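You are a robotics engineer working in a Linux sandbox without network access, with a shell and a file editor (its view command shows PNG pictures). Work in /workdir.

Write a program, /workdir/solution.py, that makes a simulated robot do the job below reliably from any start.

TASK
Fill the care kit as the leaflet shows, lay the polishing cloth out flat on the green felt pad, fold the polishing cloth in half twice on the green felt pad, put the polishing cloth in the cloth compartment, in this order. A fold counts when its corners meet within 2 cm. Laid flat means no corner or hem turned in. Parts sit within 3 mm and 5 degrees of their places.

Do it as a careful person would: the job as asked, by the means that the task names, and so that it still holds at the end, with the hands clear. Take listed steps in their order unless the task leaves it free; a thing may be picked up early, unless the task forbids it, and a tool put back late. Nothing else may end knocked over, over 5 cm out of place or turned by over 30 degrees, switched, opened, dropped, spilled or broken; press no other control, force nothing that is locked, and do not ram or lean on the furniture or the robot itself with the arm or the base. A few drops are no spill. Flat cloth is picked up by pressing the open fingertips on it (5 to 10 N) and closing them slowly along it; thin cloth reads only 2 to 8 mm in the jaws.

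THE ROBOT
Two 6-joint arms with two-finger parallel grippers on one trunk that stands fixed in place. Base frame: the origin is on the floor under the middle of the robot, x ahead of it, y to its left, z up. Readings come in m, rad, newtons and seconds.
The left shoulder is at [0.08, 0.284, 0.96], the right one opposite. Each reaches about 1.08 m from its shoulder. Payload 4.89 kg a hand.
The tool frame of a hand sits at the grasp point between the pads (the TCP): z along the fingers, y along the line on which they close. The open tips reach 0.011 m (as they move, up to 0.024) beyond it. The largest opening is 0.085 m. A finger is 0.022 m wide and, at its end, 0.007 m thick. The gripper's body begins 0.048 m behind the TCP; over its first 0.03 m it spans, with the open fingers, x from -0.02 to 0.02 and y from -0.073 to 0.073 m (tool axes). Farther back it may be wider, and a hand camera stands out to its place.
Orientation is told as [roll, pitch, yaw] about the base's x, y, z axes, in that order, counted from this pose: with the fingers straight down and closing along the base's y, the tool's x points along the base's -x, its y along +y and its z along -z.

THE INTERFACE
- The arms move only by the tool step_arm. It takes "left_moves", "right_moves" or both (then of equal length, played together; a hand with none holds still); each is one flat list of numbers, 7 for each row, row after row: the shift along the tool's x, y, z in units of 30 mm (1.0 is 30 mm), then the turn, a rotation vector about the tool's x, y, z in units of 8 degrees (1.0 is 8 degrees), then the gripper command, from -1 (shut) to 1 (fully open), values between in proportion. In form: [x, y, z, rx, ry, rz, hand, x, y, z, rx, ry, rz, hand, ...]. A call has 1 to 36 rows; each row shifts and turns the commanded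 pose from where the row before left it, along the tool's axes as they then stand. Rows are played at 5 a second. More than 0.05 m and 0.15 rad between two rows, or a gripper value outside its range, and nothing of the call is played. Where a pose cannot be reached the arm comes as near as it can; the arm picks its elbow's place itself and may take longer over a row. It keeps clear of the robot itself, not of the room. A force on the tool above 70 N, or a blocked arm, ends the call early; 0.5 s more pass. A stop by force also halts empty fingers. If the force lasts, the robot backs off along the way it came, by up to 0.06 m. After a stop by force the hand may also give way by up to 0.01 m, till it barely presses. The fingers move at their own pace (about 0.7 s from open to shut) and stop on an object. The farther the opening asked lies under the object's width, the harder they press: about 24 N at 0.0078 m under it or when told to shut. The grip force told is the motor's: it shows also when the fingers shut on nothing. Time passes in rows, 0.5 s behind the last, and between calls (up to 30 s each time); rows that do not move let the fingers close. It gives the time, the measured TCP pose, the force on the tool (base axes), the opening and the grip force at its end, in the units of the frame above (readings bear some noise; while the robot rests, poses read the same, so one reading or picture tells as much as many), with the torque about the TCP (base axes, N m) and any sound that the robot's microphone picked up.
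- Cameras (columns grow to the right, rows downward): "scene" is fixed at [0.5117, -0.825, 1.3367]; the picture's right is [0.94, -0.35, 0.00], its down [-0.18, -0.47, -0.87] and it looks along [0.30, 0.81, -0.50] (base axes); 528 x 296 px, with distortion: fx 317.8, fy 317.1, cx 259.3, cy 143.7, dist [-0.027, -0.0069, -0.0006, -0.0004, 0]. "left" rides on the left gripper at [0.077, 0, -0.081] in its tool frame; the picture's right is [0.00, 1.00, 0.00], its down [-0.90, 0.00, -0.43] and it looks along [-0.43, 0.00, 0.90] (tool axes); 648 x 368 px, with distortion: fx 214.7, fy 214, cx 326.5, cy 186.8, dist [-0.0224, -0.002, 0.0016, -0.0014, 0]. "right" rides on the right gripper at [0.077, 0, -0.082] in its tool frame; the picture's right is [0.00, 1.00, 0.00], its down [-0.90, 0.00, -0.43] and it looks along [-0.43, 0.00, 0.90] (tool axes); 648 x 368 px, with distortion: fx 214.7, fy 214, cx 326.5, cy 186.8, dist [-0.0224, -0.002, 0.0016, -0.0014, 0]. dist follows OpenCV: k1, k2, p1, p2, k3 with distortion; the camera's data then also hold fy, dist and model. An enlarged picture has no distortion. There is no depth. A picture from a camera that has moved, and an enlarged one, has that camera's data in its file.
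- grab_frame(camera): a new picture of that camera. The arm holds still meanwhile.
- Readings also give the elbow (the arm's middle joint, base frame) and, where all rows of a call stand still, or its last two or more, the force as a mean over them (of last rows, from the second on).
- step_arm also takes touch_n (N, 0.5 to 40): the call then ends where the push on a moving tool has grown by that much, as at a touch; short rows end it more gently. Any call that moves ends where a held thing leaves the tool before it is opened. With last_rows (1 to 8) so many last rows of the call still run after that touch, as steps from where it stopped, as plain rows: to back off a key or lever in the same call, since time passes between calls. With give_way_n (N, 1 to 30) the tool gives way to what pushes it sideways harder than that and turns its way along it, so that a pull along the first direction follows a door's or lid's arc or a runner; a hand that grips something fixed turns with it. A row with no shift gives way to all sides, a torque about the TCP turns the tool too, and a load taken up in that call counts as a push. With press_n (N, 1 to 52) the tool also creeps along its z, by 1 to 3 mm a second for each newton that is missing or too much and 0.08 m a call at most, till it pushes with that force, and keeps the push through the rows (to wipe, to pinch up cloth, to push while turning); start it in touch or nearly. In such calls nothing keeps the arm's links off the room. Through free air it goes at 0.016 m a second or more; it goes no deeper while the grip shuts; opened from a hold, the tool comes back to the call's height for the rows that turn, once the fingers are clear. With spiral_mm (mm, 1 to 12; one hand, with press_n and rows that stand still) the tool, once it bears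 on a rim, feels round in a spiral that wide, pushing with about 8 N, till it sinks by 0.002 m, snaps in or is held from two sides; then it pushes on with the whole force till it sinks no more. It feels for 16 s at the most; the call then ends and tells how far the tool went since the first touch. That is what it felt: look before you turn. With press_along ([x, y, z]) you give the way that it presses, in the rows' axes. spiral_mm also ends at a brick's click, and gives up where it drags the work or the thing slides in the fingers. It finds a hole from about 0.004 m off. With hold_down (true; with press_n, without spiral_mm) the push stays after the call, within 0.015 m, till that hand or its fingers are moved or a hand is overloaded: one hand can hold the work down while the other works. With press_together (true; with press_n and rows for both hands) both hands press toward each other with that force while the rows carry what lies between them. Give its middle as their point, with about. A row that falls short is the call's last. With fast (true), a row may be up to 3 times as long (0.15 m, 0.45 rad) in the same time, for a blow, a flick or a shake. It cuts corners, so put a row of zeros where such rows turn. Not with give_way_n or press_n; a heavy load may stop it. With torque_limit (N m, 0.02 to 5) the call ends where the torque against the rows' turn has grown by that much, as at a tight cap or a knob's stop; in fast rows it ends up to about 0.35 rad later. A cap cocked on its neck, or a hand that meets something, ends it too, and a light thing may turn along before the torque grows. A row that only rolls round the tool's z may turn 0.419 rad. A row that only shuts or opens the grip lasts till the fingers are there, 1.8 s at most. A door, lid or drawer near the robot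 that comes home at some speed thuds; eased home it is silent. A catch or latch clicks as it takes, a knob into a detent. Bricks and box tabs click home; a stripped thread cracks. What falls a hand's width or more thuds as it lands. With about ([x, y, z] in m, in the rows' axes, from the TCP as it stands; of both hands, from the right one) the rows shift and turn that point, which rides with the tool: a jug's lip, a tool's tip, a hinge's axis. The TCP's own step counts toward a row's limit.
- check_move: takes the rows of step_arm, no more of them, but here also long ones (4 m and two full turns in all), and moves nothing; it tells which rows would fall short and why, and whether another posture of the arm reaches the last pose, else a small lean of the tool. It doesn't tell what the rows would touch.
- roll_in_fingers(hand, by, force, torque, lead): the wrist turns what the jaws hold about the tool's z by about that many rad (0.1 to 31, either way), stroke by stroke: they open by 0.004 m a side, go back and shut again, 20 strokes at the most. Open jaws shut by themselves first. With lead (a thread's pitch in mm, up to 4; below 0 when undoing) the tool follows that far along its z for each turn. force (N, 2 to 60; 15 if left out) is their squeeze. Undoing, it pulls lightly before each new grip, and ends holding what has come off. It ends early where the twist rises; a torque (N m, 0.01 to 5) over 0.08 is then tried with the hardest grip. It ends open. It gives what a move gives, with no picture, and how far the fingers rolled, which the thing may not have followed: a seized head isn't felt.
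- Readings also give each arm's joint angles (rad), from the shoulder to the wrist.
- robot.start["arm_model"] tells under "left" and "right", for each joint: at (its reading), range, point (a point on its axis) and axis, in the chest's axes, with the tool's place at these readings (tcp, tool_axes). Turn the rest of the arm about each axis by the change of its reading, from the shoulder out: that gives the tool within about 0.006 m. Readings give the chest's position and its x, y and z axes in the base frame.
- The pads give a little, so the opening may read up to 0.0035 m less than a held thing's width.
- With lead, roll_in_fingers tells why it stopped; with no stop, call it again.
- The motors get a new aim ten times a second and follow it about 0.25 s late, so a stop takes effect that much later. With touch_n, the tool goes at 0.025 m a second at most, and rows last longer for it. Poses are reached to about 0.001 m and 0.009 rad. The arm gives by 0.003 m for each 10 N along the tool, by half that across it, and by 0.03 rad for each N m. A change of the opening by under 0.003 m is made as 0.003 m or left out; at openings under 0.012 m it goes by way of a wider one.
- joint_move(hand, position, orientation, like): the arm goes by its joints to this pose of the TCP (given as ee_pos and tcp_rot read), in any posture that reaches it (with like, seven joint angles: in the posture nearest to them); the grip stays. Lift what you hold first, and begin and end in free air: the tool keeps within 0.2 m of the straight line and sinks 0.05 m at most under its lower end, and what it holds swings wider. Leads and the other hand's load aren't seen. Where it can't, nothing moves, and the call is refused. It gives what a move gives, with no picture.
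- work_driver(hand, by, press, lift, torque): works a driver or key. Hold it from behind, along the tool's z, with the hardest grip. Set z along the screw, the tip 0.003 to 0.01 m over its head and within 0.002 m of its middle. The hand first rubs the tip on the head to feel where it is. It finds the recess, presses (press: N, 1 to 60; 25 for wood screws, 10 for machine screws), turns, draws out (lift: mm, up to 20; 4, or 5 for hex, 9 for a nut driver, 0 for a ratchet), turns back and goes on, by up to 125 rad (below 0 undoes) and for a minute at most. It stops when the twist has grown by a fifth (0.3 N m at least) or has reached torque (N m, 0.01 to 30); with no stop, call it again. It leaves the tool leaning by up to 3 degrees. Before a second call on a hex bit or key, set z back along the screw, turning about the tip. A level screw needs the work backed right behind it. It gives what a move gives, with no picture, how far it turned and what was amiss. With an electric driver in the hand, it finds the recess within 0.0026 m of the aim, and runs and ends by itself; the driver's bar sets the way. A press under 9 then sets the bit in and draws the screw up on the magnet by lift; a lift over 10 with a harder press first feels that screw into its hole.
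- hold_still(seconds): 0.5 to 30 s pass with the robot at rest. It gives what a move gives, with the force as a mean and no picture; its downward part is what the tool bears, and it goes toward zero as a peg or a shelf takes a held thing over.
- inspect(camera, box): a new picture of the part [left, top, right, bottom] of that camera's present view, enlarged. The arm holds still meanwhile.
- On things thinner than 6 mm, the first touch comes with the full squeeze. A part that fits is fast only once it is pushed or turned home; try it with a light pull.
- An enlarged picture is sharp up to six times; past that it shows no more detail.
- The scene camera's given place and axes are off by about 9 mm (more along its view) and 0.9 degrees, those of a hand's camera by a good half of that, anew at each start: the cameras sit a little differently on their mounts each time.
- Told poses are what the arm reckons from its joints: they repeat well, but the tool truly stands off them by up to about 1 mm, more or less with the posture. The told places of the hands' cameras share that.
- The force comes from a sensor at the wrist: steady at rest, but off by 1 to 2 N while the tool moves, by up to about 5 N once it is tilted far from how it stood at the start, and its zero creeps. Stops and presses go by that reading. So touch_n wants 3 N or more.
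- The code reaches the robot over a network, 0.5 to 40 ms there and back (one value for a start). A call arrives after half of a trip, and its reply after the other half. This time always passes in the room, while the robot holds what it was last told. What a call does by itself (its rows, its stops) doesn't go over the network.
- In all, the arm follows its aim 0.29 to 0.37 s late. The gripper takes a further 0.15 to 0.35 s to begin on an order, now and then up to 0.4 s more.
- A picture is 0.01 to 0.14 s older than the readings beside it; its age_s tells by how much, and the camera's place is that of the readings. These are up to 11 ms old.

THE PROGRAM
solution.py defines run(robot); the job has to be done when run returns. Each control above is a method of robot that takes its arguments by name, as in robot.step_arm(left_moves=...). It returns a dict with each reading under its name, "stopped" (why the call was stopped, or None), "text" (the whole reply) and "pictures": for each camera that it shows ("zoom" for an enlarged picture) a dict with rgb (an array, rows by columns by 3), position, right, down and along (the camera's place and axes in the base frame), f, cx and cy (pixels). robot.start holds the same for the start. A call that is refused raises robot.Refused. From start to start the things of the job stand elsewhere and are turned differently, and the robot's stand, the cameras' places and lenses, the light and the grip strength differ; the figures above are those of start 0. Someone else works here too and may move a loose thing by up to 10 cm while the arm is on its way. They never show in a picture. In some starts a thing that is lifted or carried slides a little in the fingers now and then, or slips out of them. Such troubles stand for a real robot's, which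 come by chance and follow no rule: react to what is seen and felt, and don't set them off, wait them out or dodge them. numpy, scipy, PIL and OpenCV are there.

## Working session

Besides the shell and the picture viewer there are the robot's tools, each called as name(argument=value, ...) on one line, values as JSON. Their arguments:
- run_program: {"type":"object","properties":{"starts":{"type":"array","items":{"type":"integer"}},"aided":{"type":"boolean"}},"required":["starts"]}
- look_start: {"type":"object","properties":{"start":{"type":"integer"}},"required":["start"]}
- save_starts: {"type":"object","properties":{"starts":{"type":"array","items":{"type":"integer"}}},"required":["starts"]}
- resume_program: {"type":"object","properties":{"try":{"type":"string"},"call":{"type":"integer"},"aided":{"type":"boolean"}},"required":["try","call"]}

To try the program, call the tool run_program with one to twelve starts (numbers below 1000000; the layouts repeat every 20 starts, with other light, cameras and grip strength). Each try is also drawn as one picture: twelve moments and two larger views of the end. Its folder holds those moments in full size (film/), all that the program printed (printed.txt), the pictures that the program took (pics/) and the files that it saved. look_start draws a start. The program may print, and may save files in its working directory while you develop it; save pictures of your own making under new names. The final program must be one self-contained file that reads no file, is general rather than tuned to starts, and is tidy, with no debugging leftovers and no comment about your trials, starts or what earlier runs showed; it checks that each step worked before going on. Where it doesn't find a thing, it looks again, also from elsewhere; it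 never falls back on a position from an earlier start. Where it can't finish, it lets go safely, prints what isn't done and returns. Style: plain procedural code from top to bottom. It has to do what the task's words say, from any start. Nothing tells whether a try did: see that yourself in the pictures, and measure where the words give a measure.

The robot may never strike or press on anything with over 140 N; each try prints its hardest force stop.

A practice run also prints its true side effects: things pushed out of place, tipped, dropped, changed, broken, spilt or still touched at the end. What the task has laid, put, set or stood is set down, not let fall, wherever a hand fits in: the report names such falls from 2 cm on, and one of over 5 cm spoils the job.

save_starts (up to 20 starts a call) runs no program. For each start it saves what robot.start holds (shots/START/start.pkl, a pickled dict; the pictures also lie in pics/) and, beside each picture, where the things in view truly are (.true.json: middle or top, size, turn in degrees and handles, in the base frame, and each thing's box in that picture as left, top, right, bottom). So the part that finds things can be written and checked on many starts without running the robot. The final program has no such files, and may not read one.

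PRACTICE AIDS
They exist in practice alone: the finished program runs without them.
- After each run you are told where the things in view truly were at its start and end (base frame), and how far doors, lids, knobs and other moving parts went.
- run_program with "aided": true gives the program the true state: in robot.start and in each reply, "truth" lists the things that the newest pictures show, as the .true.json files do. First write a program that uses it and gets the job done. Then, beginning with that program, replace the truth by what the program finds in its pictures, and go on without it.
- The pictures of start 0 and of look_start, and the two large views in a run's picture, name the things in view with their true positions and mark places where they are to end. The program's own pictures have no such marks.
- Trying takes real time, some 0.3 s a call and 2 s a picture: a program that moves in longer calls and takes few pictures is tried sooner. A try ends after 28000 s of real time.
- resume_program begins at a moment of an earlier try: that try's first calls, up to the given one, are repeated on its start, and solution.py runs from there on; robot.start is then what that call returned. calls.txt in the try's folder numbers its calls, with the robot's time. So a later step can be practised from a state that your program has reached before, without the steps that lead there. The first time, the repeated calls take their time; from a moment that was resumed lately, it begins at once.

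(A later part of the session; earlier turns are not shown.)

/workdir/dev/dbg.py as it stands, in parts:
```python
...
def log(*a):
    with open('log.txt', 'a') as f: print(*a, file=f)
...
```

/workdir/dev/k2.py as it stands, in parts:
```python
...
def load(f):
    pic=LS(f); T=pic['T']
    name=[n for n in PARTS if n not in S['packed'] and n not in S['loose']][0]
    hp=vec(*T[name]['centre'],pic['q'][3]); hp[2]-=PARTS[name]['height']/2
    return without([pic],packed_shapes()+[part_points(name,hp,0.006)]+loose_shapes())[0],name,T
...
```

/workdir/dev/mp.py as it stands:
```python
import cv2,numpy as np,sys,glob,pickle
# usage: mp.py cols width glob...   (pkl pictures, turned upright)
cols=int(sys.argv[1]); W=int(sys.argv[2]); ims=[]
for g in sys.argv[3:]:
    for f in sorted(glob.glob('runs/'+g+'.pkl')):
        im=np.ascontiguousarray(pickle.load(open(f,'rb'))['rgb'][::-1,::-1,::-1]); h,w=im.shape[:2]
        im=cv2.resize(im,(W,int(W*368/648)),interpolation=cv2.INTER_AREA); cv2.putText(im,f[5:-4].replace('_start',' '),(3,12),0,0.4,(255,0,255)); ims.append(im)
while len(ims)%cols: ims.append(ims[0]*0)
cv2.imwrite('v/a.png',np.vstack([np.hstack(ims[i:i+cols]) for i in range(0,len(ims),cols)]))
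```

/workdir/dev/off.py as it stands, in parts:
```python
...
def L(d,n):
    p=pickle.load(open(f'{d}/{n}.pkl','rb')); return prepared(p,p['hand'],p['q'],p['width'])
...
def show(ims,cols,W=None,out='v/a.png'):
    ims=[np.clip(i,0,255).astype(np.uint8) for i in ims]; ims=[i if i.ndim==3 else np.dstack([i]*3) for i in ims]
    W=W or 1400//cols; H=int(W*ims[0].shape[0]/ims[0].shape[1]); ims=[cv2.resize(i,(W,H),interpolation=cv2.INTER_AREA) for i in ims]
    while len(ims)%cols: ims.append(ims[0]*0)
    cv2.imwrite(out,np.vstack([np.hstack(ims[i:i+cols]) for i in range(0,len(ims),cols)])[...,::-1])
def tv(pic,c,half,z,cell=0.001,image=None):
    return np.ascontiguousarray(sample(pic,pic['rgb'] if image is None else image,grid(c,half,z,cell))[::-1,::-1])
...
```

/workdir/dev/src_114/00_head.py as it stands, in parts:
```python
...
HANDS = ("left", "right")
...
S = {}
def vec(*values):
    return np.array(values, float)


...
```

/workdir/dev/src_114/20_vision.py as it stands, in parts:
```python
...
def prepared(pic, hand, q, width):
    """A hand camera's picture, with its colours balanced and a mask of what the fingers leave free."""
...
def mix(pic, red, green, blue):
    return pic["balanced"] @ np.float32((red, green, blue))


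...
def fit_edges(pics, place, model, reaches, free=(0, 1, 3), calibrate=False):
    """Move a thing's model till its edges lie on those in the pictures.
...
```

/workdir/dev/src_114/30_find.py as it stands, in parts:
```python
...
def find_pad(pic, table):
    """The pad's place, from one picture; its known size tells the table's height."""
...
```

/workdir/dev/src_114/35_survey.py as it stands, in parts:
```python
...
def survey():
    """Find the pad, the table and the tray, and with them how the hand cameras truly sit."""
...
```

```bash
cd /workdir; cat src/35_survey.py; grep -h "   survey" runs/122*/log.txt runs/117_start350/log.txt | cut -c10-260
```

```text
# ---------------------------------------------------------------- getting to know the bench

TOUCH_GAP = 0.0016


class Stuck(Exception):
    """The job cannot go on."""


def view_pose(hand, place, x, y, z, yaw=0.0, lean=0.0):
    return reachable(hand, placed(place, vec(x, y, z)), place[3] + yaw, lean * heading(place[3])[:2])


def look_down(hand, spot, height, size):
    """An enlarged picture of a place from straight above it, with the fingers shut."""
    move(hand, reachable(hand, vec(spot[0] + 0.1 * (0.3 - height), spot[1], S["table"] + height)), step=0.048, width=0)
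    return look(hand, spot, size)


def park(hand):
    """Take a hand up and off to its own side."""
    q = here(hand)
    high = max(q[2], S["table"] + 0.2)
    side = S["pad"][1] + (0.36 if hand == "left" else -0.5)
    rest = pose(vec(S["edge"], side, S["table"] + 0.25))
    if not move(hand, reachable(hand, at_height(q, high), q[3]), rest, step=0.048):
        move(hand, rest, step=0.048)


def sight_pad():
    pic = prepared(S["robot"].start["pictures"]["left"], "left", here("left"), opening("left"))
    for y, lean in ((0.2, (0, 0)), (0.3, (0.3, -0.3)), (0.4, (0.3, 0.3))):
        pad = find_pad(pic, 0.75)
        if pad is not None:
            return pad
        move("left", pose(vec(0.65, y, 1.1), 0, lean), width=0)
        S["grey"].clear()
        pic = look("left")
    raise Stuck("the felt pad was not found")


def feel_table():
    """The table's height, from a touch on the pad."""
    spot = placed(S["pad"], vec(-0.06, 0.05, 0))
    move("left", pose(spot + 0.04 * UP), step=0.048)
    move("left", pose(spot - 0.05 * UP), step=0.005, touch_n=3)
    if not touched():
        raise Stuck("the felt pad is not where it was seen")
    return here("left")[2] - PAD_SIZE[2] - TOUCH_GAP


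def sight_tray(near):
    """The tray's place, seen from above a point or else from both sides of it."""
    for aside in (0.0, -0.15, 0.15):
        move("right", view_pose("right", vec(*near[:2], S["table"], 0), -0.15, aside, 0.24, 0, -0.1), step=0.048)
        tray = find_tray([look("right")], near, 0.25)
        if tray is not None:
            return tray
    raise Stuck("the tray was not found")


def bench_middle():
    return S["tray"][:3] + (-0.08, -0.05, 0)


def overview(aside=0.0):
    """Three pictures of the table's front part, from which the loose parts are placed."""
    pics = []
    tray = vec(*S["tray"][:3], 0)
    for y in sorted((0.08, -0.08, -0.24), key=lambda y: abs(tray[1] + y - here("right")[1])):
        q = view_pose("right", tray, -0.15 + abs(aside), y + aside, 0.22, 3 * aside, -0.2)
        move("right", q, step=0.048, width=0)
        pics.append(look("right"))
    if S["end"] is None:
        start = vec(S["edge"] + 0.12, tray[1] - 0.18, S["table"])
        end = table_ends(pics, start, vec(0, -1, 0), np.linspace(-0.1, 0.1, 21), 90)
        S["end"] = start[1] - (end or 0.4)
    spot_parts(pics, bench_middle(), 0.45)
    return pics


def sight_lying(pics, name):
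    """The place of a part that has fallen on its side, or None.

    What looks like it is seen again from right above, where an upright part cannot pass for a lying one.
    """
    pics = without(pics, other_things(name))
    for _ in range(3):
        score, place = match_lying(pics, name, bench_middle(), 0.45)
        if score < 0.22:
            break
        pics = without(pics, [placed(place, lying_edges(name)[0])])
        for _ in range(2):
            move("right", reachable("right", vec(place[0] + 0.077, place[1], S["table"] + 0.14)), step=0.048, width=0)
            pic = without([look("right", place[:3], 0.2)], other_things(name))[0]
            place, met = fit_lying(pic, name, match_lying([pic], name, place, 0.08)[1])
            if met < 0.55:
                break
            if met > 0.6 and apart(place, pic["eye"]) < 0.025:
                return place
    return None


def survey():
    """Find the pad, the table and the tray, and with them how the hand cameras truly sit."""
    S.update(packed=[], loose={}, tray=None, end=None)
    S["pad"] = sight_pad()
    move("left", view_pose("left", S["pad"], -0.06, 0, 0.24), step=0.048, width=0)
    S["grey"].clear()
    pics = {"left": [look("left")], "right": []}
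    again = find_pad(pics["left"][0], S["pad"][2])
    S["pad"] = S["pad"] if again is None else again
    S["pad"][2] = S["table"] = feel_table()
    move("left", shifted(here("left"), 0.1 * UP), step=0.048)
    S["grip"]["right"] = 0
    S["tray"] = sight_tray(S["pad"][:3] + (0.05, -0.4, 0))
    for left, right in (((-0.04, 0.02, 0.22, 1.4), (-0.03, -0.10, 0.13, 1.4)),
                        ((-0.08, 0.10, 0.12, 0, 0.5), (-0.06, -0.08, 0.24, 0, 0.45)),
                        ((-0.04, 0.00, 0.22, -1.5), (-0.03, -0.13, 0.13, -1.4))):
        follow({"left": [view_pose("left", S["pad"], *left)], "right": [view_pose("right", S["tray"], *right)]}, 0.048)
        for hand in HANDS:
            pics[hand].append(look(hand))
    S["pad"] = fit_edges(pics["left"], S["pad"], pad_model, (0.02, 0.008, 0.004), calibrate=True)[0]
    S["tray"] = fit_edges(pics["right"], S["tray"], tray_model, (0.016, 0.008, 0.004, 0.003), calibrate=True)[0]
    rim = placed(S["pad"], vec(-PAD_SIZE[0] / 2, 0, 0))
    corrected = [aimed(pic, S["mount"]["left"]) for pic in pics["left"]]
    margin = table_ends(corrected, rim, vec(-1, 0, 0), np.linspace(-0.15, 0.15, 31), 10)
    if margin is None:
        raise Stuck("the table's front edge was not found")
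    S["edge"] = rim[0] - margin
    park("left")


 {'pad': [0.7774, 0.1002, 0.7391, 0.0068], 'tray': [0.8629, -0.2704, 0.7391, -0.0012], 'edge': 0.5754, 'table': 0.7391} {'left': [-6.3, -5.5, 5.0, 3.7, -7.8, -18.5], 'right': [2.2, 4.0, -1.2, -3.5, -3.0, -5.2]}
 {'pad': [0.7954, 0.2157, 0.7394, 0.0073], 'tray': [0.8615, -0.1692, 0.7394, 0.0043], 'edge': 0.5944, 'table': 0.7394} {'left': [-3.5, 1.3, -0.8, 0.1, 6.2, -5.7], 'right': [1.6, -2.9, 6.0, -4.0, -8.0, -3.9]}
 {'pad': [0.7952, 0.1155, 0.7392, 0.0041], 'tray': [0.8619, -0.2706, 0.7392, -0.0], 'edge': 0.5942, 'table': 0.7392} {'left': [-1.5, 5.9, 2.5, -0.9, 5.4, -10.3], 'right': [3.2, -0.9, 2.7, -8.4, 2.8, -0.8]}
 {'pad': [0.7962, 0.1145, 0.7393, 0.0049], 'tray': [0.8624, -0.2708, 0.7393, -0.0034], 'edge': 0.5952, 'table': 0.7393} {'left': [-2.0, 4.7, -2.2, 1.5, 7.6, -10.6], 'right': [2.8, -3.3, 4.6, 2.7, 1.2, -2.6]}
 {'pad': [0.7951, 0.1151, 0.7391, 0.0094], 'tray': [0.8619, -0.2714, 0.7391, -0.004], 'edge': 0.5931, 'table': 0.7391} {'left': [1.0, 0.2, -4.3, -3.4, 6.9, -4.4], 'right': [1.0, 1.1, 9.9, 0.8, 4.8, 3.5]}
 {'pad': [0.795, 0.1152, 0.7394, 0.0076], 'tray': [0.8622, -0.2706, 0.7394, 0.0006], 'edge': 0.594, 'table': 0.7394} {'left': [-3.0, 3.1, -5.7, 3.1, 2.3, -10.1], 'right': [0.5, -3.9, 0.0, 7.6, 4.5, 10.1]}
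 {'pad': [0.796, 0.1152, 0.7394, 0.0036], 'tray': [0.8617, -0.2708, 0.7394, -0.0027], 'edge': 0.595, 'table': 0.7394} {'left': [-0.2, -0.5, 9.2, 7.3, 5.7, -1.7], 'right': [1.7, 0.1, -6.0, -1.9, -3.0, -7.8]}
 {'pad': [0.7946, 0.1151, 0.7395, 0.0088], 'tray': [0.8612, -0.2694, 0.7395, -0.0013], 'edge': 0.5936, 'table': 0.7395} {'left': [-2.9, 0.3, 8.2, 2.8, 4.6, 2.3], 'right': [-2.3, -1.5, 7.5, -7.2, 6.5, 7.9]}
 {'pad': [0.8433, 0.165, 0.7386, 0.004], 'tray': [0.913, -0.2215, 0.7386, -0.0059], 'edge': 0.6423, 'table': 0.7386} {'left': [5.1, -0.3, 8.5, 6.0, 5.8, -4.2], 'right': [4.0, -3.2, -7.3, 1.5, -0.2, -5.1]}
 {'pad': [0.8439, 0.2147, 0.7393, 0.0037], 'tray': [0.9127, -0.1698, 0.7393, -0.003], 'edge': 0.6419, 'table': 0.7393} {'left': [-2.2, -6.1, 0.9, 9.7, 5.6, -9.4], 'right': [5.9, 0.7, -4.9, 4.1, -5.6, -13.9]}
 {'pad': [0.8444, 0.2159, 0.7394, 0.0065], 'tray': [0.9104, -0.1712, 0.7394, 0.0073], 'edge': 0.6424, 'table': 0.7394} {'left': [-0.6, -1.3, 4.1, -5.8, 5.6, 0.9], 'right': [1.9, -0.3, -5.5, 3.3, -2.4, 1.5]}
 {'pad': [0.8459, 0.1649, 0.7392, 0.0065], 'tray': [0.9132, -0.2204, 0.7392, -0.0024], 'edge': 0.6449, 'table': 0.7392} {'left': [-1.1, 4.2, 6.1, -6.4, 2.9, 6.0], 'right': [4.0, 2.3, -5.0, -3.5, -0.4, -2.2]}
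 {'pad': [0.7773, 0.1001, 0.7391, 0.0076], 'tray': [0.863, -0.2705, 0.7391, -0.0031], 'edge': 0.5753, 'table': 0.7391} {'left': [-6.4, -5.5, 4.9, 4.1, -7.6, -19.8], 'right': [2.2, 4.1, -1.1, -3.1, -3.4, -3.5]}
```

```bash
cd /workdir; ls runs/122_start352/*.pkl | tail -13 | xargs -n1 basename | tr '\n' ' '; python3 dev/mp.py 3 520 '122_start352/03[3-8]*' '122_start350/00[1-3]*'
```

```text
029_drawn_cloth.pkl 030_drawn_cloth.pkl 031_look_down.pkl 032_look_down.pkl 033_far_hem.pkl 034_far_hem.pkl 035_look_down.pkl 036_far_hem.pkl 037_look_down.pkl 038_look_down.pkl 039__ironed.pkl 040_overhang_at.pkl 041_look_down.pkl 
```

View /workdir/v/a.png

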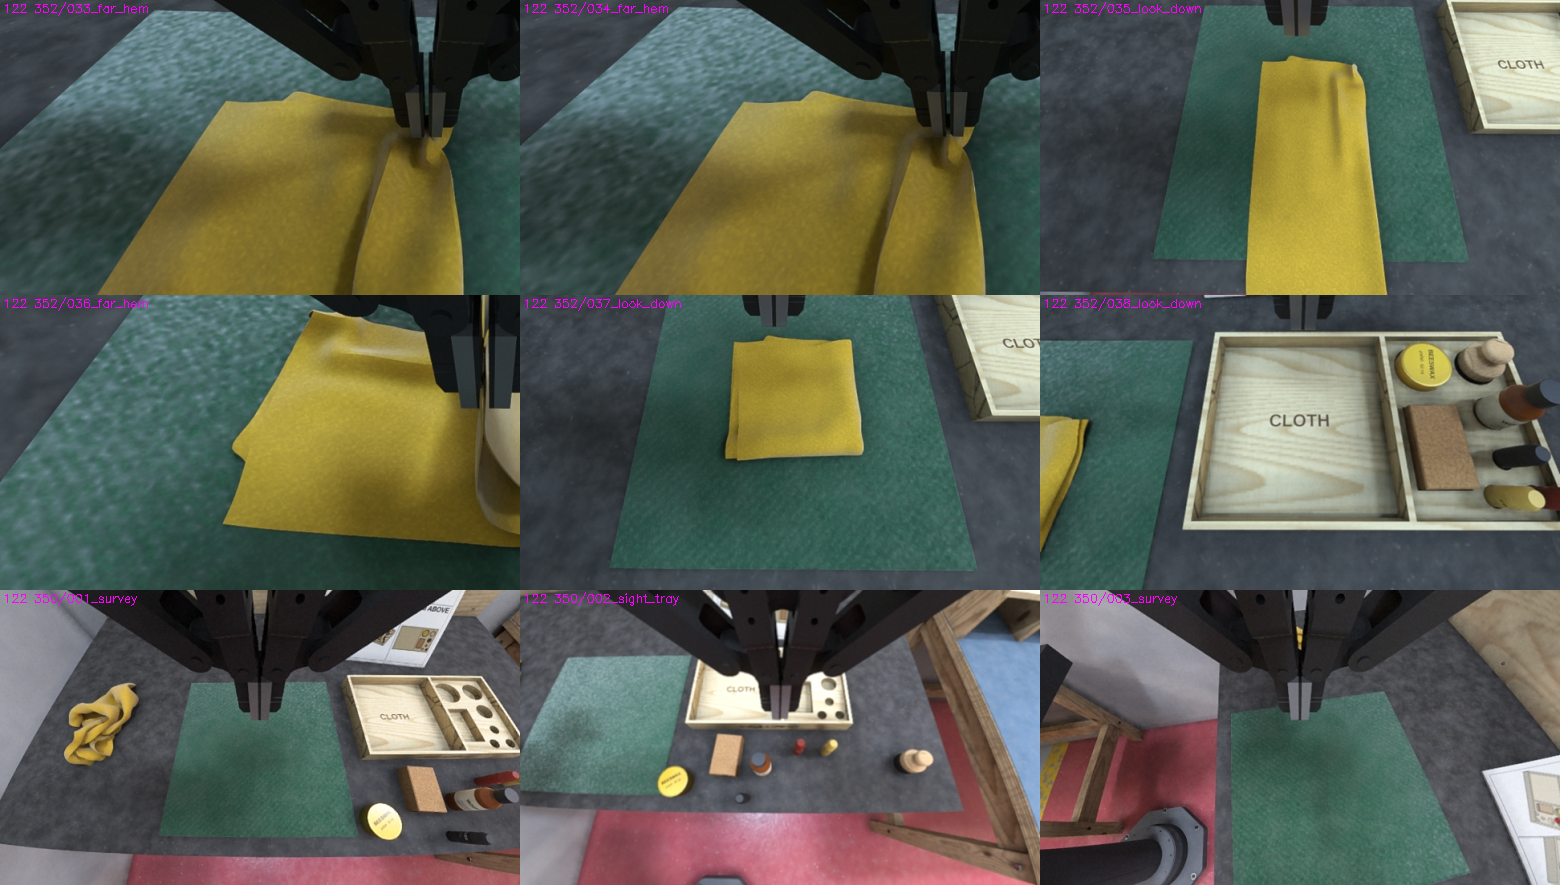

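```bash
cd /workdir; cat src/20_vision.py
```

```text
# ---------------------------------------------------------------- pictures and geometry

# How far a hand camera may sit off its told place (m) and axes (rad).
MOUNT_SPREAD = vec(0.003, 0.003, 0.008, 0.006, 0.006, 0.006)

# Colours as ranges of log(red / green), log(green / blue) and log(brightness), against the table's grey.
TONES = {
    "felt": ((-2.0, -0.13), (-0.1, 0.6), (-1.0, 2.0)),
    "pine": ((-0.04, 0.22), (0.10, 0.50), (0.45, 3.0)),
    "beech": ((0.06, 0.32), (0.17, 0.48), (0.55, 3.0)),
    "cork": ((0.17, 0.42), (0.27, 0.48), (0.45, 3.0)),
    "lacquer": ((-0.10, 0.185), (0.35, 3.0), (0.3, 3.0)),
    "yellow": ((-0.10, 0.30), (0.43, 3.0), (0.15, 3.0)),
    "brown": ((0.28, 1.00), (0.33, 2.0), (-0.3, 0.80)),
    "red": ((0.50, 2.00), (-0.02, 0.40), (-0.2, 2.0)),
    "black": ((-0.20, 0.25), (-0.20, 0.28), (-4.0, -0.48)),
    "shiny black": ((-0.30, 0.25), (-0.40, 0.12), (-4.0, 0.45)),
    "cloth": ((0.02, 0.45), (0.28, 3.0), (-0.9, 3.0)),
    "cloth on pine": ((-0.05, 0.45), (0.48, 3.0), (-0.9, 3.0)),
    "table": ((-0.10, 0.12), (-0.10, 0.12), (-0.9, 0.45)),
}

# The colours that may be behind a patch that is burnt out to white.
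PALE = ("beech", "cork", "lacquer")


def aimed(pic, mount):
    """The picture with its camera's place and axes corrected by a mount error."""
    axes = np.column_stack([pic["right"], pic["down"], pic["along"]])
    focal = vec(pic["f"], pic.get("fy", pic["f"]))
    return dict(pic, eye=pic["position"] + axes @ mount[:3], focal=focal,
                axes=axes @ Rotation.from_rotvec(mount[3:]).as_matrix())


def distorted(pic, xy):
    k1, k2, p1, p2, k3 = pic.get("dist", (0, 0, 0, 0, 0))
    x, y = xy[..., 0], xy[..., 1]
    r2 = np.minimum(x * x + y * y, 4.0)
    k = 1 + r2 * (k1 + r2 * (k2 + r2 * k3))
    return np.stack([x * k + 2 * p1 * x * y + p2 * (r2 + 2 * x * x),
                     y * k + 2 * p2 * x * y + p1 * (r2 + 2 * y * y)], -1)


def project(pic, points):
    local = (points - pic["eye"]) @ pic["axes"]
    xy = local[..., :2] / np.maximum(local[..., 2:], 1e-3)
    return distorted(pic, xy) * pic["focal"] + (pic["cx"], pic["cy"])


def rays(pic, pixels):
    seen = (np.asarray(pixels, float) - (pic["cx"], pic["cy"])) / pic["focal"]
    xy = seen
    for _ in range(6):
        xy = xy + seen - distorted(pic, xy)
    return np.concatenate([xy, np.ones_like(xy[..., :1])], -1) @ pic["axes"].T


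def on_level(pic, pixels, z):
    """Where the lines of sight through these pixels meet the height z."""
    ray = rays(pic, pixels)
    return pic["eye"] + ray * ((z - pic["eye"][2]) / np.minimum(ray[..., 2], -1e-3))[..., None]


def sample(pic, image, points):
    pixels = project(pic, points).astype(np.float32)
    flat = pixels.reshape(-1, pixels.shape[-2], 2)
    values = cv2.remap(image, flat[..., 0], flat[..., 1], cv2.INTER_LINEAR)
    return values.reshape(pixels.shape[:-1] + image.shape[2:])


def grid(centre, half, z, cell):
    """Points of a level square; rows run along x and columns along y."""
    steps = np.arange(-round(half / cell), round(half / cell) + 1) * cell
    x, y = np.meshgrid(centre[0] + steps, centre[1] + steps, indexing="ij")
    return np.stack([x, y, np.full_like(x, z)], -1)


def box_corners(low, high):
    return np.array([(x, y, z) for x in (low[0], high[0]) for y in (low[1], high[1]) for z in (low[2], high[2])])


def blot(pic, mask, points):
    pixels = np.clip(project(pic, points), -5000, 5000)
    cv2.fillConvexPoly(mask, cv2.convexHull(np.round(pixels).astype(np.int32)), 0)


def table_grey(pixels):
    """The table's colour as a camera shows it. A warm or cool cast leaves green midway between red and blue."""
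    red, green, blue = np.log(pixels).T
    grey = np.median(pixels[np.abs(green - (red + blue) / 2) < 0.08], 0)
    for _ in range(2):
        shares = pixels / grey
        plain = (np.ptp(shares, axis=1) < 0.3 * shares.mean(1)) & (shares[:, 1] < 1.12 * shares[:, 0])
        grey = np.median(pixels[plain], 0)
    return grey


def prepared(pic, hand, q, width):
    """A hand camera's picture, with its colours balanced and a mask of what the fingers leave free."""
    pic = aimed(pic, S["mount"][hand])
    free = np.ones(pic["rgb"].shape[:2], np.float32)
    for low, high in finger_boxes(width):
        for side in (1, -1):
            corners = box_corners(np.subtract(low, 0.003), np.add(high, 0.003)) * (1, side, 1)
            blot(pic, free, q[:3] + corners @ tool_axes(q).T)
    colour = cv2.GaussianBlur(pic["rgb"].astype(np.float32), (0, 0), 0.7) + 4
    light = colour.mean(-1)
    dim = (free > 0) & (light > 30) & (light < 140)
    if hand not in S["grey"]:
        S["grey"][hand] = table_grey(colour[dim])
    relative = np.log(colour / S["grey"][hand])
    tones = np.dstack([relative[..., 0] - relative[..., 1], relative[..., 1] - relative[..., 2], relative.max(-1)])
    plain = dim & (np.abs(tones[..., :2]).max(-1) < 0.08)
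    level = np.median(tones[..., 2][plain]) if plain.mean() > 0.03 else 0.0
    tones[..., 2] -= level
    burnt_out = colour[..., :2] > 250
    tones[..., :2] = np.where(burnt_out, np.maximum(tones[..., :2], (0.08, 0.14)), tones[..., :2])
    lost_red = (burnt_out[..., :1] & ~burnt_out[..., 1:]) * np.float32((0.15, 0, 0))
    balanced = np.exp(relative - level).astype(np.float32)
    return dict(pic, free=free, tones=tones.astype(np.float32), lost_red=lost_red, glare=burnt_out.all(-1),
                balanced=balanced, hand=hand)


def table_shade(pic):
    """How much brighter the table is round each pixel than it is on the whole."""
    hues, light = pic["tones"][::4, ::4, :2], pic["tones"][::4, ::4, 2]
    plain = (np.abs(hues).max(-1) < 0.12) * (np.abs(light - 0.1) < 0.6) * pic["free"][::4, ::4]
    total, share = (ndimage.gaussian_filter(layer, 0.023 * pic["f"]) for layer in (plain * light, plain))
    return cv2.resize(total / (share + 0.02), pic["free"].shape[::-1])


def likeness(pic, tone):
    """For each pixel, from 0 to 1, how well it has this colour."""
    low, high = np.transpose(TONES[tone])
    tones = pic["tones"] - table_shade(pic)[..., None] * (0, 0, 1) if tone == "black" else pic["tones"]
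    inside = np.minimum(tones + pic["lost_red"] - low, high - tones) / (0.06, 0.08, 0.2)
    return np.clip(inside.min(-1) + 0.5, 0.85 * pic["glare"] * (tone in PALE), 1).astype(np.float32)


def mix(pic, red, green, blue):
    return pic["balanced"] @ np.float32((red, green, blue))


def look(hand, at=None, size=None):
    """A picture from a hand; with a point and a size (m), an enlarged one of that place."""
    if at is None:
        pic = S["robot"].grab_frame(camera=hand)["pictures"][hand]
    else:
        q = here(hand)
        axes = tool_axes(q)
        eye, view, lens, (rows, columns, _) = S["camera"][hand]
        camera = dict(lens, position=q[:3] + axes @ eye)
        camera.update(zip(("right", "down", "along"), (axes @ view).T))
        camera = aimed(camera, S["mount"][hand])
        rim = project(camera, at + size / 2 * np.array([heading(a) for a in np.arange(8) * np.pi / 4]))
        low = np.clip(rim.min(0), 0, (columns - 60, rows - 40))
        high = np.clip(rim.max(0), low + (60, 40), (columns, rows))
        pic = S["robot"].inspect(camera=hand, box=[int(v) for v in (*low, *high)])["pictures"]["zoom"]
    return prepared(pic, hand, here(hand), opening(hand))


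def plan_view(pics, tone, centre, half, heights, cell, unseen=0.0, strict=False):
    """Map of where a colour stands at these heights; if strict, in every picture that sees the place."""
    least, total, count = 1.0, 0.0, 0
    for pic in pics:
        image = np.dstack([likeness(pic, tone) * pic["free"], pic["free"]])
        layer = np.mean([sample(pic, image, grid(centre, half, z, cell)) for z in heights], 0)
        seen = layer[..., 1] > 0.45
        share = layer[..., 0] / np.maximum(layer[..., 1], 0.85)
        least, total, count = np.minimum(least, np.where(seen, share, 1)), total + seen * share, count + seen
    mean = total / np.maximum(count, 1)
    return np.where(count > 0, (least + mean) / 2 * (count / len(pics)) ** 0.6 if strict else mean, unseen)


def best_match(plan, centre, cell, size, yaws, border, allowed=None):
    """Where a disc (size: diameter) or rectangle (size: two sides) stands out best on a map."""
    reach = int((np.linalg.norm(size) / 2 + border) / cell) + 2
    local = grid((0, 0), reach * cell, 0, cell)
    best = (-1.0, None, 0.0)
    for yaw in yaws:
        if np.size(size) == 1:
            beyond = np.linalg.norm(local, axis=-1) - size / 2
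        else:
            beyond = (np.abs(local @ turn(yaw))[..., :2] - np.divide(size, 2)).max(-1)
        inside, ring = beyond < 0, (beyond > 0) & (beyond < border)
        kernel = (inside / inside.sum() - ring / ring.sum()).astype(np.float32)
        score = cv2.filter2D(plan.astype(np.float32), -1, kernel, borderType=cv2.BORDER_CONSTANT)
        if allowed is not None:
            score[~allowed] = -1
        index = np.unravel_index(score.argmax(), score.shape)
        if score[index] > best[0]:
            best = (float(score[index]), centre[:2] + (vec(*index) - plan.shape[0] // 2) * cell, yaw)
    return best


def snap(pic, image, points, normals, reach):
    """Along each normal, the offset at which the image falls most steeply, and by how much."""
    offsets = np.linspace(-reach, reach, 41)
    lines = points[:, None] + offsets[None, :, None] * normals[:, None]
    profile = sample(pic, image, lines)
    pixel = np.linalg.norm(points - pic["eye"], axis=1).mean() / pic["focal"][0]
    slope = -ndimage.gaussian_filter1d(profile, max(1.0, 0.7 * pixel / (reach / 20)), order=1, mode="nearest")
    best = np.clip(slope.argmax(1), 1, 39)
    index = np.arange(len(points))
    before, peak, after = slope[index, best - 1], slope[index, best], slope[index, best + 1]
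    fine = np.clip(0.5 * (before - after) / np.minimum(before - 2 * peak + after, -1e-9), -1, 1)
    span = int(np.clip(2.5 * pixel / (reach / 20), 4, 15))
    fall = profile[index, np.maximum(best - span, 0)] - profile[index, np.minimum(best + span, 40)]
    usable = (sample(pic, pic["free"], lines).min(1) > 0.99) & (best > 1) & (best < 39)
    return offsets[best] + fine * reach / 20, np.where(usable, fall, 0.0)


def rectangle_edges(centre, size, z, spacing=0.008, margin=0.004):
    """Points along a level rectangle, with their outward normals."""
    points, normals = [], []
    for k in range(4):
        out, along = heading(k * QUARTER), heading((k + 1) * QUARTER)
        half = size[(k + 1) % 2] / 2 - margin
        for t in np.linspace(-half, half, int(2 * half / spacing) + 2):
            points.append(at_height(centre, z) + out * size[k % 2] / 2 + along * t)
            normals.append(out)
    return np.array(points), np.array(normals)


def circle_edges(centre, diameter, z, count=24):
    normals = np.array([heading(a) for a in np.arange(count) * 2 * np.pi / count])
    return at_height(centre, z) + normals * diameter / 2, normals


def placed(place, points):
    """Points of a thing that stands at place = [x, y, z, yaw], in the base frame."""
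    return place[:3] + points @ turn(place[3]).T


def block_outline(pic, place, size, spacing=0.008):
    """The edges of a block that stand out against the table: its top's far ones and its foot's near ones."""
    points, normals = rectangle_edges((0, 0), size, size[2], spacing)
    facing = ((pic["eye"] - placed(place, points)) * (normals @ turn(place[3]).T)).sum(1) > 0
    points[facing, 2] = 0
    return points, normals


def fit_edges(pics, place, model, reaches, free=(0, 1, 3), calibrate=False):
    """Move a thing's model till its edges lie on those in the pictures.

    model(pic, place) lists (image, points, normals, least fall) in the thing's own frame. With
    calibrate, the camera's mount error is fitted as well. Returns the place and the share of
    the edge points that were met.
    """
    place, free, hand = np.array(place, float), list(free), pics[0]["hand"]
    mount, met = S["mount"][hand], 0.0
    for reach in reaches:
        found, asked = [], 0
        for pic in pics:
            pic = aimed(pic, mount)
            for image, points, normals, least in model(pic, place):
                world, outward = placed(place, points), normals @ turn(place[3]).T
                offset, fall = snap(pic, image, world, outward, reach)
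                good = fall > least
                asked += (good | (sample(pic, pic["free"] * ~pic["glare"], world[None])[0] > 0.99)).sum()
                pixels = project(pic, world + offset[:, None] * outward)
                found.append((pic, points[good], normals[good], pixels[good]))
        if sum(len(f[1]) for f in found) < 8:
            return place, 0.0

        def misfit(x):
            trial = place.copy()
            trial[free] = x[:len(free)]
            out = []
            for pic, points, normals, pixels in found:
                world = placed(trial, points)
                seen = on_level(aimed(pic, x[len(free):] if calibrate else mount), pixels, world[:, 2])
                out.append(((seen - world) * (normals @ turn(trial[3]).T)).sum(1))
            return np.concatenate(out)

        x = np.r_[place[free], mount] if calibrate else place[free]
        prior = np.r_[np.zeros(len(free)), 0.0015 / MOUNT_SPREAD][:len(x)]
        error = misfit(x)
        slopes = np.column_stack([(misfit(x + 1e-4 * e) - error) / 1e-4 for e in np.eye(len(x))])
        change = np.zeros(len(x))
        for scale in np.geomspace(reach, max(reach / 8, 0.0005), 8):
            weight = 1 / (1 + ((error + slopes @ change) / scale) ** 2) ** 2
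            normal = slopes.T @ (slopes * weight[:, None]) + np.diag(prior ** 2 + 1e-6)
            change = -np.linalg.solve(normal, slopes.T @ (weight * error) + prior ** 2 * x)
        x = x + change
        place[free] = x[:len(free)]
        mount = x[len(free):] if calibrate else mount
        met = (np.abs(misfit(x)) < 0.0012).sum() / max(asked, 1)
    S["mount"][hand] = mount
    return place, met
```

```bash
cd /workdir; cat dev/off.py; cat > dev/pt.py <<'E'
import sys,glob,re,numpy as np
rows=[]
for g in sys.argv[1:]:
  for d in sorted(glob.glob(f'runs/{g}_start*')):
    try: L=open(d+'/log.txt').read().split('\n')
    except Exception: continue
    k=[i for i,l in enumerate(L) if l.startswith('   = pinch True')]; s=[l for l in L if l.startswith('   = strip')]
    if not k or not s: continue
    k=k[0]; m=re.search(r"\[\[(.*)'max'",s[0])
    if not m: continue
    v=[int(x) for x in re.findall(r'-?\d+',m.group(1))]
    c=np.array(eval(re.search(r'\[\[.*\]\]',[l for l in L[:k] if l.startswith('   cloth (')][-1]).group(0)))
    mid=c.mean(0); o=[int(np.argmax((c-mid)[:,:2]@[np.cos((j+.5)*np.pi/2),np.sin((j+.5)*np.pi/2)])) for j in range(4)]; c=c[o]
    P=[l for l in L[:k] if '/pinch ' in l][-8:]
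    for h,(a,b),off,sg in (('l',(0,3),v[1],-1),('r',(1,2),v[4],1)):
        Q=[l for l in P if f'pinch {h} ' in l]
        q=np.array(eval(re.search(r'q=(\[.*?\])',Q[1]).group(1))); F=eval(re.search(r'F=(\[.*?\])',Q[2]).group(1)); w=float(re.search(r'w=([\d.]+)',Q[2]).group(1))
        hem=(c[b]-c[a])[:2]; ln=np.linalg.norm(hem); hem/=ln; inw=np.array([-hem[1],hem[0]])*sg
        rows.append((h,off,round((q[:2]-c[a][:2])@hem*1000-ln*500,1),round(ln*1000),round((q[:2]-c[a][:2])@inw*1000,1),round(q[4],2),F[2],F[1],round(w*1000,1),d[5:].replace('_start',':')))
print('hand off cen len inside lean Fz Fy w')
for h in 'lr':
    R=sorted([r for r in rows if r[0]==h],key=lambda r:r[1]); A=np.array([r[1:9] for r in R],float)
    if h=='l': [print(*r) for r in R]
    ok=np.abs(A[:,0])<25
    print(h,'mean',A[ok].mean(0).round(2),'sd',A[ok].std(0).round(2),'corr',np.corrcoef(A[ok].T)[0].round(2))
E
python3 dev/pt.py 095 103 108 117 122
```

```text
import sys,glob,pickle,os
for f in sorted(glob.glob('/workdir/src/*.py')): exec(compile(open(f).read(),f,'exec'))
np.set_printoptions(precision=4,suppress=True,linewidth=200)
S["grey"]={}; S["mount"]={h:np.zeros(6) for h in HANDS}
def L(d,n):
    p=pickle.load(open(f'{d}/{n}.pkl','rb')); return prepared(p,p['hand'],p['q'],p['width'])
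def TR(d):
    s=int(d.split('start')[1])%20; import json; T={}
    for f in glob.glob(f'/workdir/shots/{s}/pics/*.true.json'): T.update({t['name']:t for t in json.load(open(f))['things']})
    for f in glob.glob(d+'/p_*.pkl'): T.update({t['name']:t for t in pickle.load(open(f,'rb'))['truth'] or []})
    return T
def show(ims,cols,W=None,out='v/a.png'):
    ims=[np.clip(i,0,255).astype(np.uint8) for i in ims]; ims=[i if i.ndim==3 else np.dstack([i]*3) for i in ims]
    W=W or 1400//cols; H=int(W*ims[0].shape[0]/ims[0].shape[1]); ims=[cv2.resize(i,(W,H),interpolation=cv2.INTER_AREA) for i in ims]
    while len(ims)%cols: ims.append(ims[0]*0)
    cv2.imwrite(out,np.vstack([np.hstack(ims[i:i+cols]) for i in range(0,len(ims),cols)])[...,::-1])
def tv(pic,c,half,z,cell=0.001,image=None):
    return np.ascontiguousarray(sample(pic,pic['rgb'] if image is None else image,grid(c,half,z,cell))[::-1,::-1])
DS=sorted(glob.glob('runs/03[23]_start*'))
def LS(f):
    f=glob.glob('runs/'+f+'*.pkl')[0]; p=pickle.load(open(f,'rb')); S.update(p['S']); o=prepared(p,p['hand'],p['q'],p['width']); o['T']={t['name']:t for t in p.get('truth') or []}; return o
def LG(f,G=None):
    f=f if f.endswith('.pkl') else glob.glob('runs/'+f+'*.pkl')[0]; p=pickle.load(open(f,'rb')); S.update(p['S']); h=p['hand']
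    if G and h in S['grey']:
        k=G/S['grey'][h].mean(); S['grey']=dict(S['grey']); S['grey'][h]=S['grey'][h]*k; p['rgb']=np.clip(p['rgb']*k,0,255).astype(np.uint8)
    o=prepared(p,h,p['q'],p['width']); o['T']={t['name']:t for t in p.get('truth') or []}; return o
def LH(f,G=None,gam=1.35):
    p=pickle.load(open(f,'rb')); S.update(p['S']); h=p['hand']
    if G and h in S['grey'] and S['grey'][h].mean()<G-8:
        g=S['grey'][h]; gam=1+(gam-1)*min(1,(G-g.mean())/45); S['grey']=dict(S['grey']); S['grey'][h]=g*G/g.mean()
        p['rgb']=np.clip(S['grey'][h]*((p['rgb']+4.0)/g)**gam-4,0,255).astype(np.uint8)
    o=prepared(p,h,p['q'],p['width']); o['T']={t['name']:t for t in p.get('truth') or []}; return o
hand off cen len inside lean Fz Fy w
l -2 0.7 290 13.4 0.21 6.4 -0.8 2.0 108:328
l 2 2.3 289 10.6 0.24 5.9 -2.3 2.0 095:128
l 3 2.0 288 8.0 0.24 6.6 -2.3 1.9 095:142
l 3 -0.5 290 10.9 0.08 7.7 -1.8 2.0 103:305
l 3 -2.3 291 9.3 0.21 6.7 -1.9 2.0 108:321
l 3 0.1 290 12.5 0.09 6.9 -1.7 1.9 117:352
l 4 -0.8 294 15.6 0.06 5.2 0.4 2.1 095:135
l 4 1.9 288 12.1 0.08 7.1 0.2 1.9 095:136
l 4 1.7 290 11.0 0.24 6.0 -0.4 2.0 095:139
l 4 3.1 286 11.7 0.09 5.8 1.0 2.1 095:145
l 4 2.3 293 17.7 -0.0 8.1 0.4 1.9 108:326
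l 4 0.3 291 14.6 0.09 8.6 -1.2 2.0 108:333
l 4 0.6 290 14.4 0.09 8.4 -1.7 2.0 117:344
l 4 -3.6 293 14.6 0.09 8.1 -2.8 2.2 122:358
l 5 2.0 290 13.3 0.09 6.3 2.2 2.0 095:134
l 5 1.9 290 13.9 0.09 5.3 -0.1 1.9 095:144
l 5 0.4 292 15.4 0.0 7.1 -1.5 2.0 103:307
l 5 4.2 287 9.0 0.09 6.8 1.5 7.0 103:316
l 5 0.6 292 14.9 0.09 7.7 -1.3 2.1 108:335
l 5 -2.5 293 12.6 0.12 7.9 -2.3 1.9 108:338
l 5 1.1 290 13.9 0.03 8.5 -2.3 2.0 117:343
l 5 2.5 291 14.5 0.03 8.2 0.8 2.1 117:346
l 5 1.7 290 12.6 0.21 7.6 -0.1 7.2 117:348
l 5 2.7 290 12.7 -0.0 6.9 -0.7 2.0 122:351
l 5 -3.3 288 10.4 0.09 7.6 1.6 7.7 122:356
l 5 1.8 290 11.4 0.24 6.4 -0.2 5.1 122:359
l 6 1.7 290 17.3 -0.0 5.8 0.3 2.1 095:143
l 6 0.5 290 12.8 0.08 7.4 0.6 6.0 108:324
l 6 0.1 292 13.8 0.09 7.5 -2.3 2.1 108:337
l 7 0.7 289 11.6 0.15 5.4 2.2 1.9 095:120
l 7 -0.1 290 9.6 0.18 7.7 0.1 2.0 103:309
l 7 1.3 292 14.5 0.09 7.7 -1.7 2.0 108:330
l 8 1.5 289 15.8 0.0 8.5 -1.2 2.0 103:303
l 8 4.8 290 10.3 0.18 7.8 2.0 2.1 122:360
l 9 -0.9 287 7.5 0.21 7.8 0.7 6.1 117:342
l 9 -1.9 290 11.4 0.18 8.5 0.2 1.7 122:361
l 9 2.9 288 10.4 0.24 8.0 0.6 2.0 122:362
l 10 0.3 290 10.9 0.18 8.0 -0.7 1.9 103:121
l 10 1.5 290 12.4 0.03 8.5 0.2 4.3 117:347
l 10 1.5 290 13.7 0.09 7.4 -0.8 2.0 117:353
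l 10 3.2 286 8.3 0.12 7.6 1.0 2.0 122:354
l 11 4.8 289 15.2 0.06 8.6 -0.3 1.9 103:314
l 11 -2.1 290 11.8 0.08 8.1 -0.5 6.4 122:357
l 12 2.4 292 11.5 0.09 7.8 1.0 2.0 117:345
l 13 3.2 291 10.1 0.18 8.1 0.0 2.4 103:300
l 13 -2.5 292 9.2 0.24 7.4 -1.6 2.0 108:339
l 14 0.9 290 15.0 0.12 7.8 -1.8 2.0 103:312
l 14 1.5 290 12.1 0.15 7.8 -1.6 1.9 117:349
l 15 1.7 289 15.3 0.09 7.7 -1.3 1.9 103:130
l 18 5.1 286 9.9 0.24 6.6 0.7 2.2 108:322
l 34 19.0 290 29.3 -0.0 8.9 2.3 4.1 122:350
l 38 2.6 290 11.7 0.09 7.7 1.7 1.9 122:352
l mean [ 6.9400e+00  1.0600e+00  2.8996e+02  1.2430e+01  1.2000e-01  7.3500e+00
 -4.3000e-01  2.6800e+00] sd [3.89 1.99 1.78 2.38 0.07 0.92 1.3  1.61] corr [ 1.    0.21 -0.19 -0.14  0.12  0.34  0.14 -0.02]
r mean [ 2.3600e+00 -3.2000e-01  2.9432e+02  1.9460e+01  1.0000e-01  8.3100e+00
  5.0000e-02  3.0600e+00] sd [4.2  1.02 1.48 0.99 0.   1.02 1.56 1.76] corr [ 1.   -0.37 -0.3  -0.36  0.02  0.15  0.34 -0.26]
```

```bash
cd /workdir; sed -n '/^def pad_model/,/^def tray_model/p;/^def find_pad/,/^def /p' src/30_find.py | head -70; cat dev/sv.py; ls runs/122_start350/00*
```

```text
def pad_model(pic, place):
    return [(mix(pic, -1, 1, 0), *block_outline(pic, place, PAD_SIZE), 0.08)]


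def tray_model(pic, place):
def find_pad(pic, table):
    """The pad's place, from one picture; its known size tells the table's height."""
    centre, cell = pic["eye"][:2] + (0.2, 0), 0.004
    for _ in range(2):
        plan = plan_view([pic], "felt", centre, 0.6, [table], cell, unseen=0.35)
        score, spot, yaw = best_match(plan, centre, cell, PAD_SIZE[:2], np.radians(range(-30, 31, 3)), 0.03)
        if score < 0.45:
            return None
        place, met = fit_edges([pic], vec(*spot, table, yaw), pad_model, (0.02, 0.01, 0.005), (0, 1, 2, 3))
        table = place[2]
    return place if met > 0.35 else None


def table_ends(pics, start, way, across, gap):
exec(open('dev/off.py').read())
for d in sorted(glob.glob(sys.argv[1])):
    fs=[f for f in sorted(glob.glob(d+'/00*.pkl')) if 'survey' in f or 'sight_tray' in f]
    if not os.path.exists(d+'/survey.state'): continue
    st=pickle.load(open(d+'/survey.state','rb'))
    raw=[pickle.load(open(f,'rb')) for f in fs]
    S.update(raw[-1]['S']); S['grey']={}; S['mount']={h:np.zeros(6) for h in HANDS}
    pics={h:[prepared(p,h,p['q'],p['width']) for p,f in zip(raw,fs) if p['hand']==h and ('survey' in f or prepared(p,h,p['q'],p['width']) is None)] for h in HANDS}
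    S["pad"],m1 = fit_edges(pics["left"], S["pad"], pad_model, (0.02, 0.008, 0.004), calibrate=True)
    S["tray"],m2 = fit_edges(pics["right"], S["tray"], tray_model, (0.016, 0.008, 0.004, 0.003), calibrate=True)
    rim = placed(S["pad"], vec(-PAD_SIZE[0] / 2, 0, 0))
    cor=[aimed(pic, S["mount"]["left"]) for pic in pics["left"]]
    m=table_ends(cor, rim, vec(-1, 0, 0), np.linspace(-0.15, 0.15, 31), 10)
    T={t['name']:t for p in raw for t in p['truth'] or []}
    pt=vec(*T['green felt pad']['top'][:2]); tt=vec(*T['care kit tray']['centre'][:2])
    print(d[5:], 'pad',np.round((S['pad'][:2]-pt)*1000,1), round(S['pad'][3],4), round(m1,2),'tray',np.round((S['tray'][:2]-tt)*1000,1), round(S['tray'][3],4), round(m2,2),'was',np.round((st['tray'][:2]-tt)*1000,1), 'edge', round((rim[0]-m-pt[0]+0.2)*1000,1), 'was', round((st['edge']-pt[0]+0.2)*1000,1))
runs/122_start350/001_survey.pkl
runs/122_start350/002_sight_tray.pkl
runs/122_start350/003_survey.pkl
runs/122_start350/004_survey.pkl
runs/122_start350/005_survey.pkl
runs/122_start350/006_survey.pkl
runs/122_start350/007_survey.pkl
runs/122_start350/008_survey.pkl
runs/122_start350/009_overview.pkl
```

```bash
cd /workdir; cat > /tmp/a.py <<'E'
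exec(open('dev/off.py').read())
d='runs/122_start350'
raw=[pickle.load(open(f,'rb')) for f in sorted(glob.glob(d+'/00*survey.pkl'))]
S.update(raw[-1]['S']); print(S['pad']); S['mount']={h:np.zeros(6) for h in HANDS}
pics=[prepared(p,'left',p['q'],p['width']) for p in raw if p['hand']=='left']
print(find_pad(pics[0],0.74), S['grey'])
ims=[]
for p in pics:
    im=tv(p,vec(0.795,0.115,0),0.23,0.743,0.001,mix(p,-1,1,0)*500+100); im=np.dstack([im]*3); cv2.rectangle(im,(57,57),(403,403),(255,0,0)); ims.append(im)
    print(fit_edges([p],vec(0.795,0.115,0.7391,0),pad_model,(0.02,0.008,0.004)))
show(ims,4)
pl=S['pad']
for reach in (0.02,0.02,0.008,0.004):
    pl,m=fit_edges(pics,pl,pad_model,(reach,),calibrate=True); print(pl,m,S['mount']['left']*1000)
E
python3 /tmp/a.py; head -8 runs/122_start350/log.txt | cut -c1-200
```

```text
[ 0.782   0.1097  0.7391 -0.0042]
[ 0.782   0.1097  0.7491 -0.0042] {'left': array([76.9764, 77.7736, 82.5272], dtype=float32), 'right': array([90.3195, 91.5958, 97.6482], dtype=float32)}
(array([ 0.781 ,  0.1147,  0.7391, -0.0047]), np.float64(0.6470588235294118))
(array([0.8052, 0.1092, 0.7391, 0.0018]), np.float64(0.5625))
(array([ 0.7849,  0.1136,  0.7391, -0.0104]), np.float64(0.5740740740740741))
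(array([ 0.7952,  0.1204,  0.7391, -0.0044]), np.float64(0.5645161290322581))
[0.7782 0.1007 0.7391 0.025 ] 0.5976331360946746 [ -9.9057  -5.9929   6.2403   0.2907   6.3496 -29.7806]
[0.7783 0.1004 0.7391 0.0246] 0.5748031496062992 [ -9.9602  -6.0763   6.2777   0.4167   5.8115 -29.9852]
[0.7779 0.1003 0.7391 0.0181] 0.5649606299212598 [ -8.3926  -5.6944   5.9248   3.22     0.5775 -27.0116]
[0.7775 0.1002 0.7391 0.0069] 0.5392156862745098 [ -6.3386  -5.6136   4.9962   3.4333  -7.7102 -18.5072]
#1 t=2.0 survey l q=[0.7203, 0.1103, 0.9883, -0.0, -0.006, 0.003] F=[-0.6, 0.2, 0.4] w=0.0  
#2 PIC 001_survey left
#3 t=4.1 survey/feel_table l q=[0.7235, 0.1591, 0.7896, -0.0, 0.007, -0.004] F=[0.3, 0.2, 0.1] w=0.0  
#4 t=7.1 survey/feel_table l q=[0.7229, 0.1597, 0.7437, -0.0, 0.005, -0.001] F=[-0.7, 0.4, 1.2] w=0.0 stopped in row 12 (left hand): the force on the tool changed by as much as was asked; the  
#5 t=8.4 survey l q=[0.7233, 0.1599, 0.8435, -0.0, 0.005, -0.001] F=[-0.4, -0.1, 0.1] w=0.0  
#6 t=10.2 survey/sight_tray r q=[0.6821, -0.2902, 0.9788, -0.002, -0.101, 0.0002] F=[-0.5, 0.8, -0.7] w=0.0  
#7 PIC 002_sight_tray right
#8 t=13.7 survey l q=[0.7426, 0.1295, 0.9595, 1.394, -0.0004, -0.002] F=[-0.7, 0.2, -0.1] w=0.0  
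```

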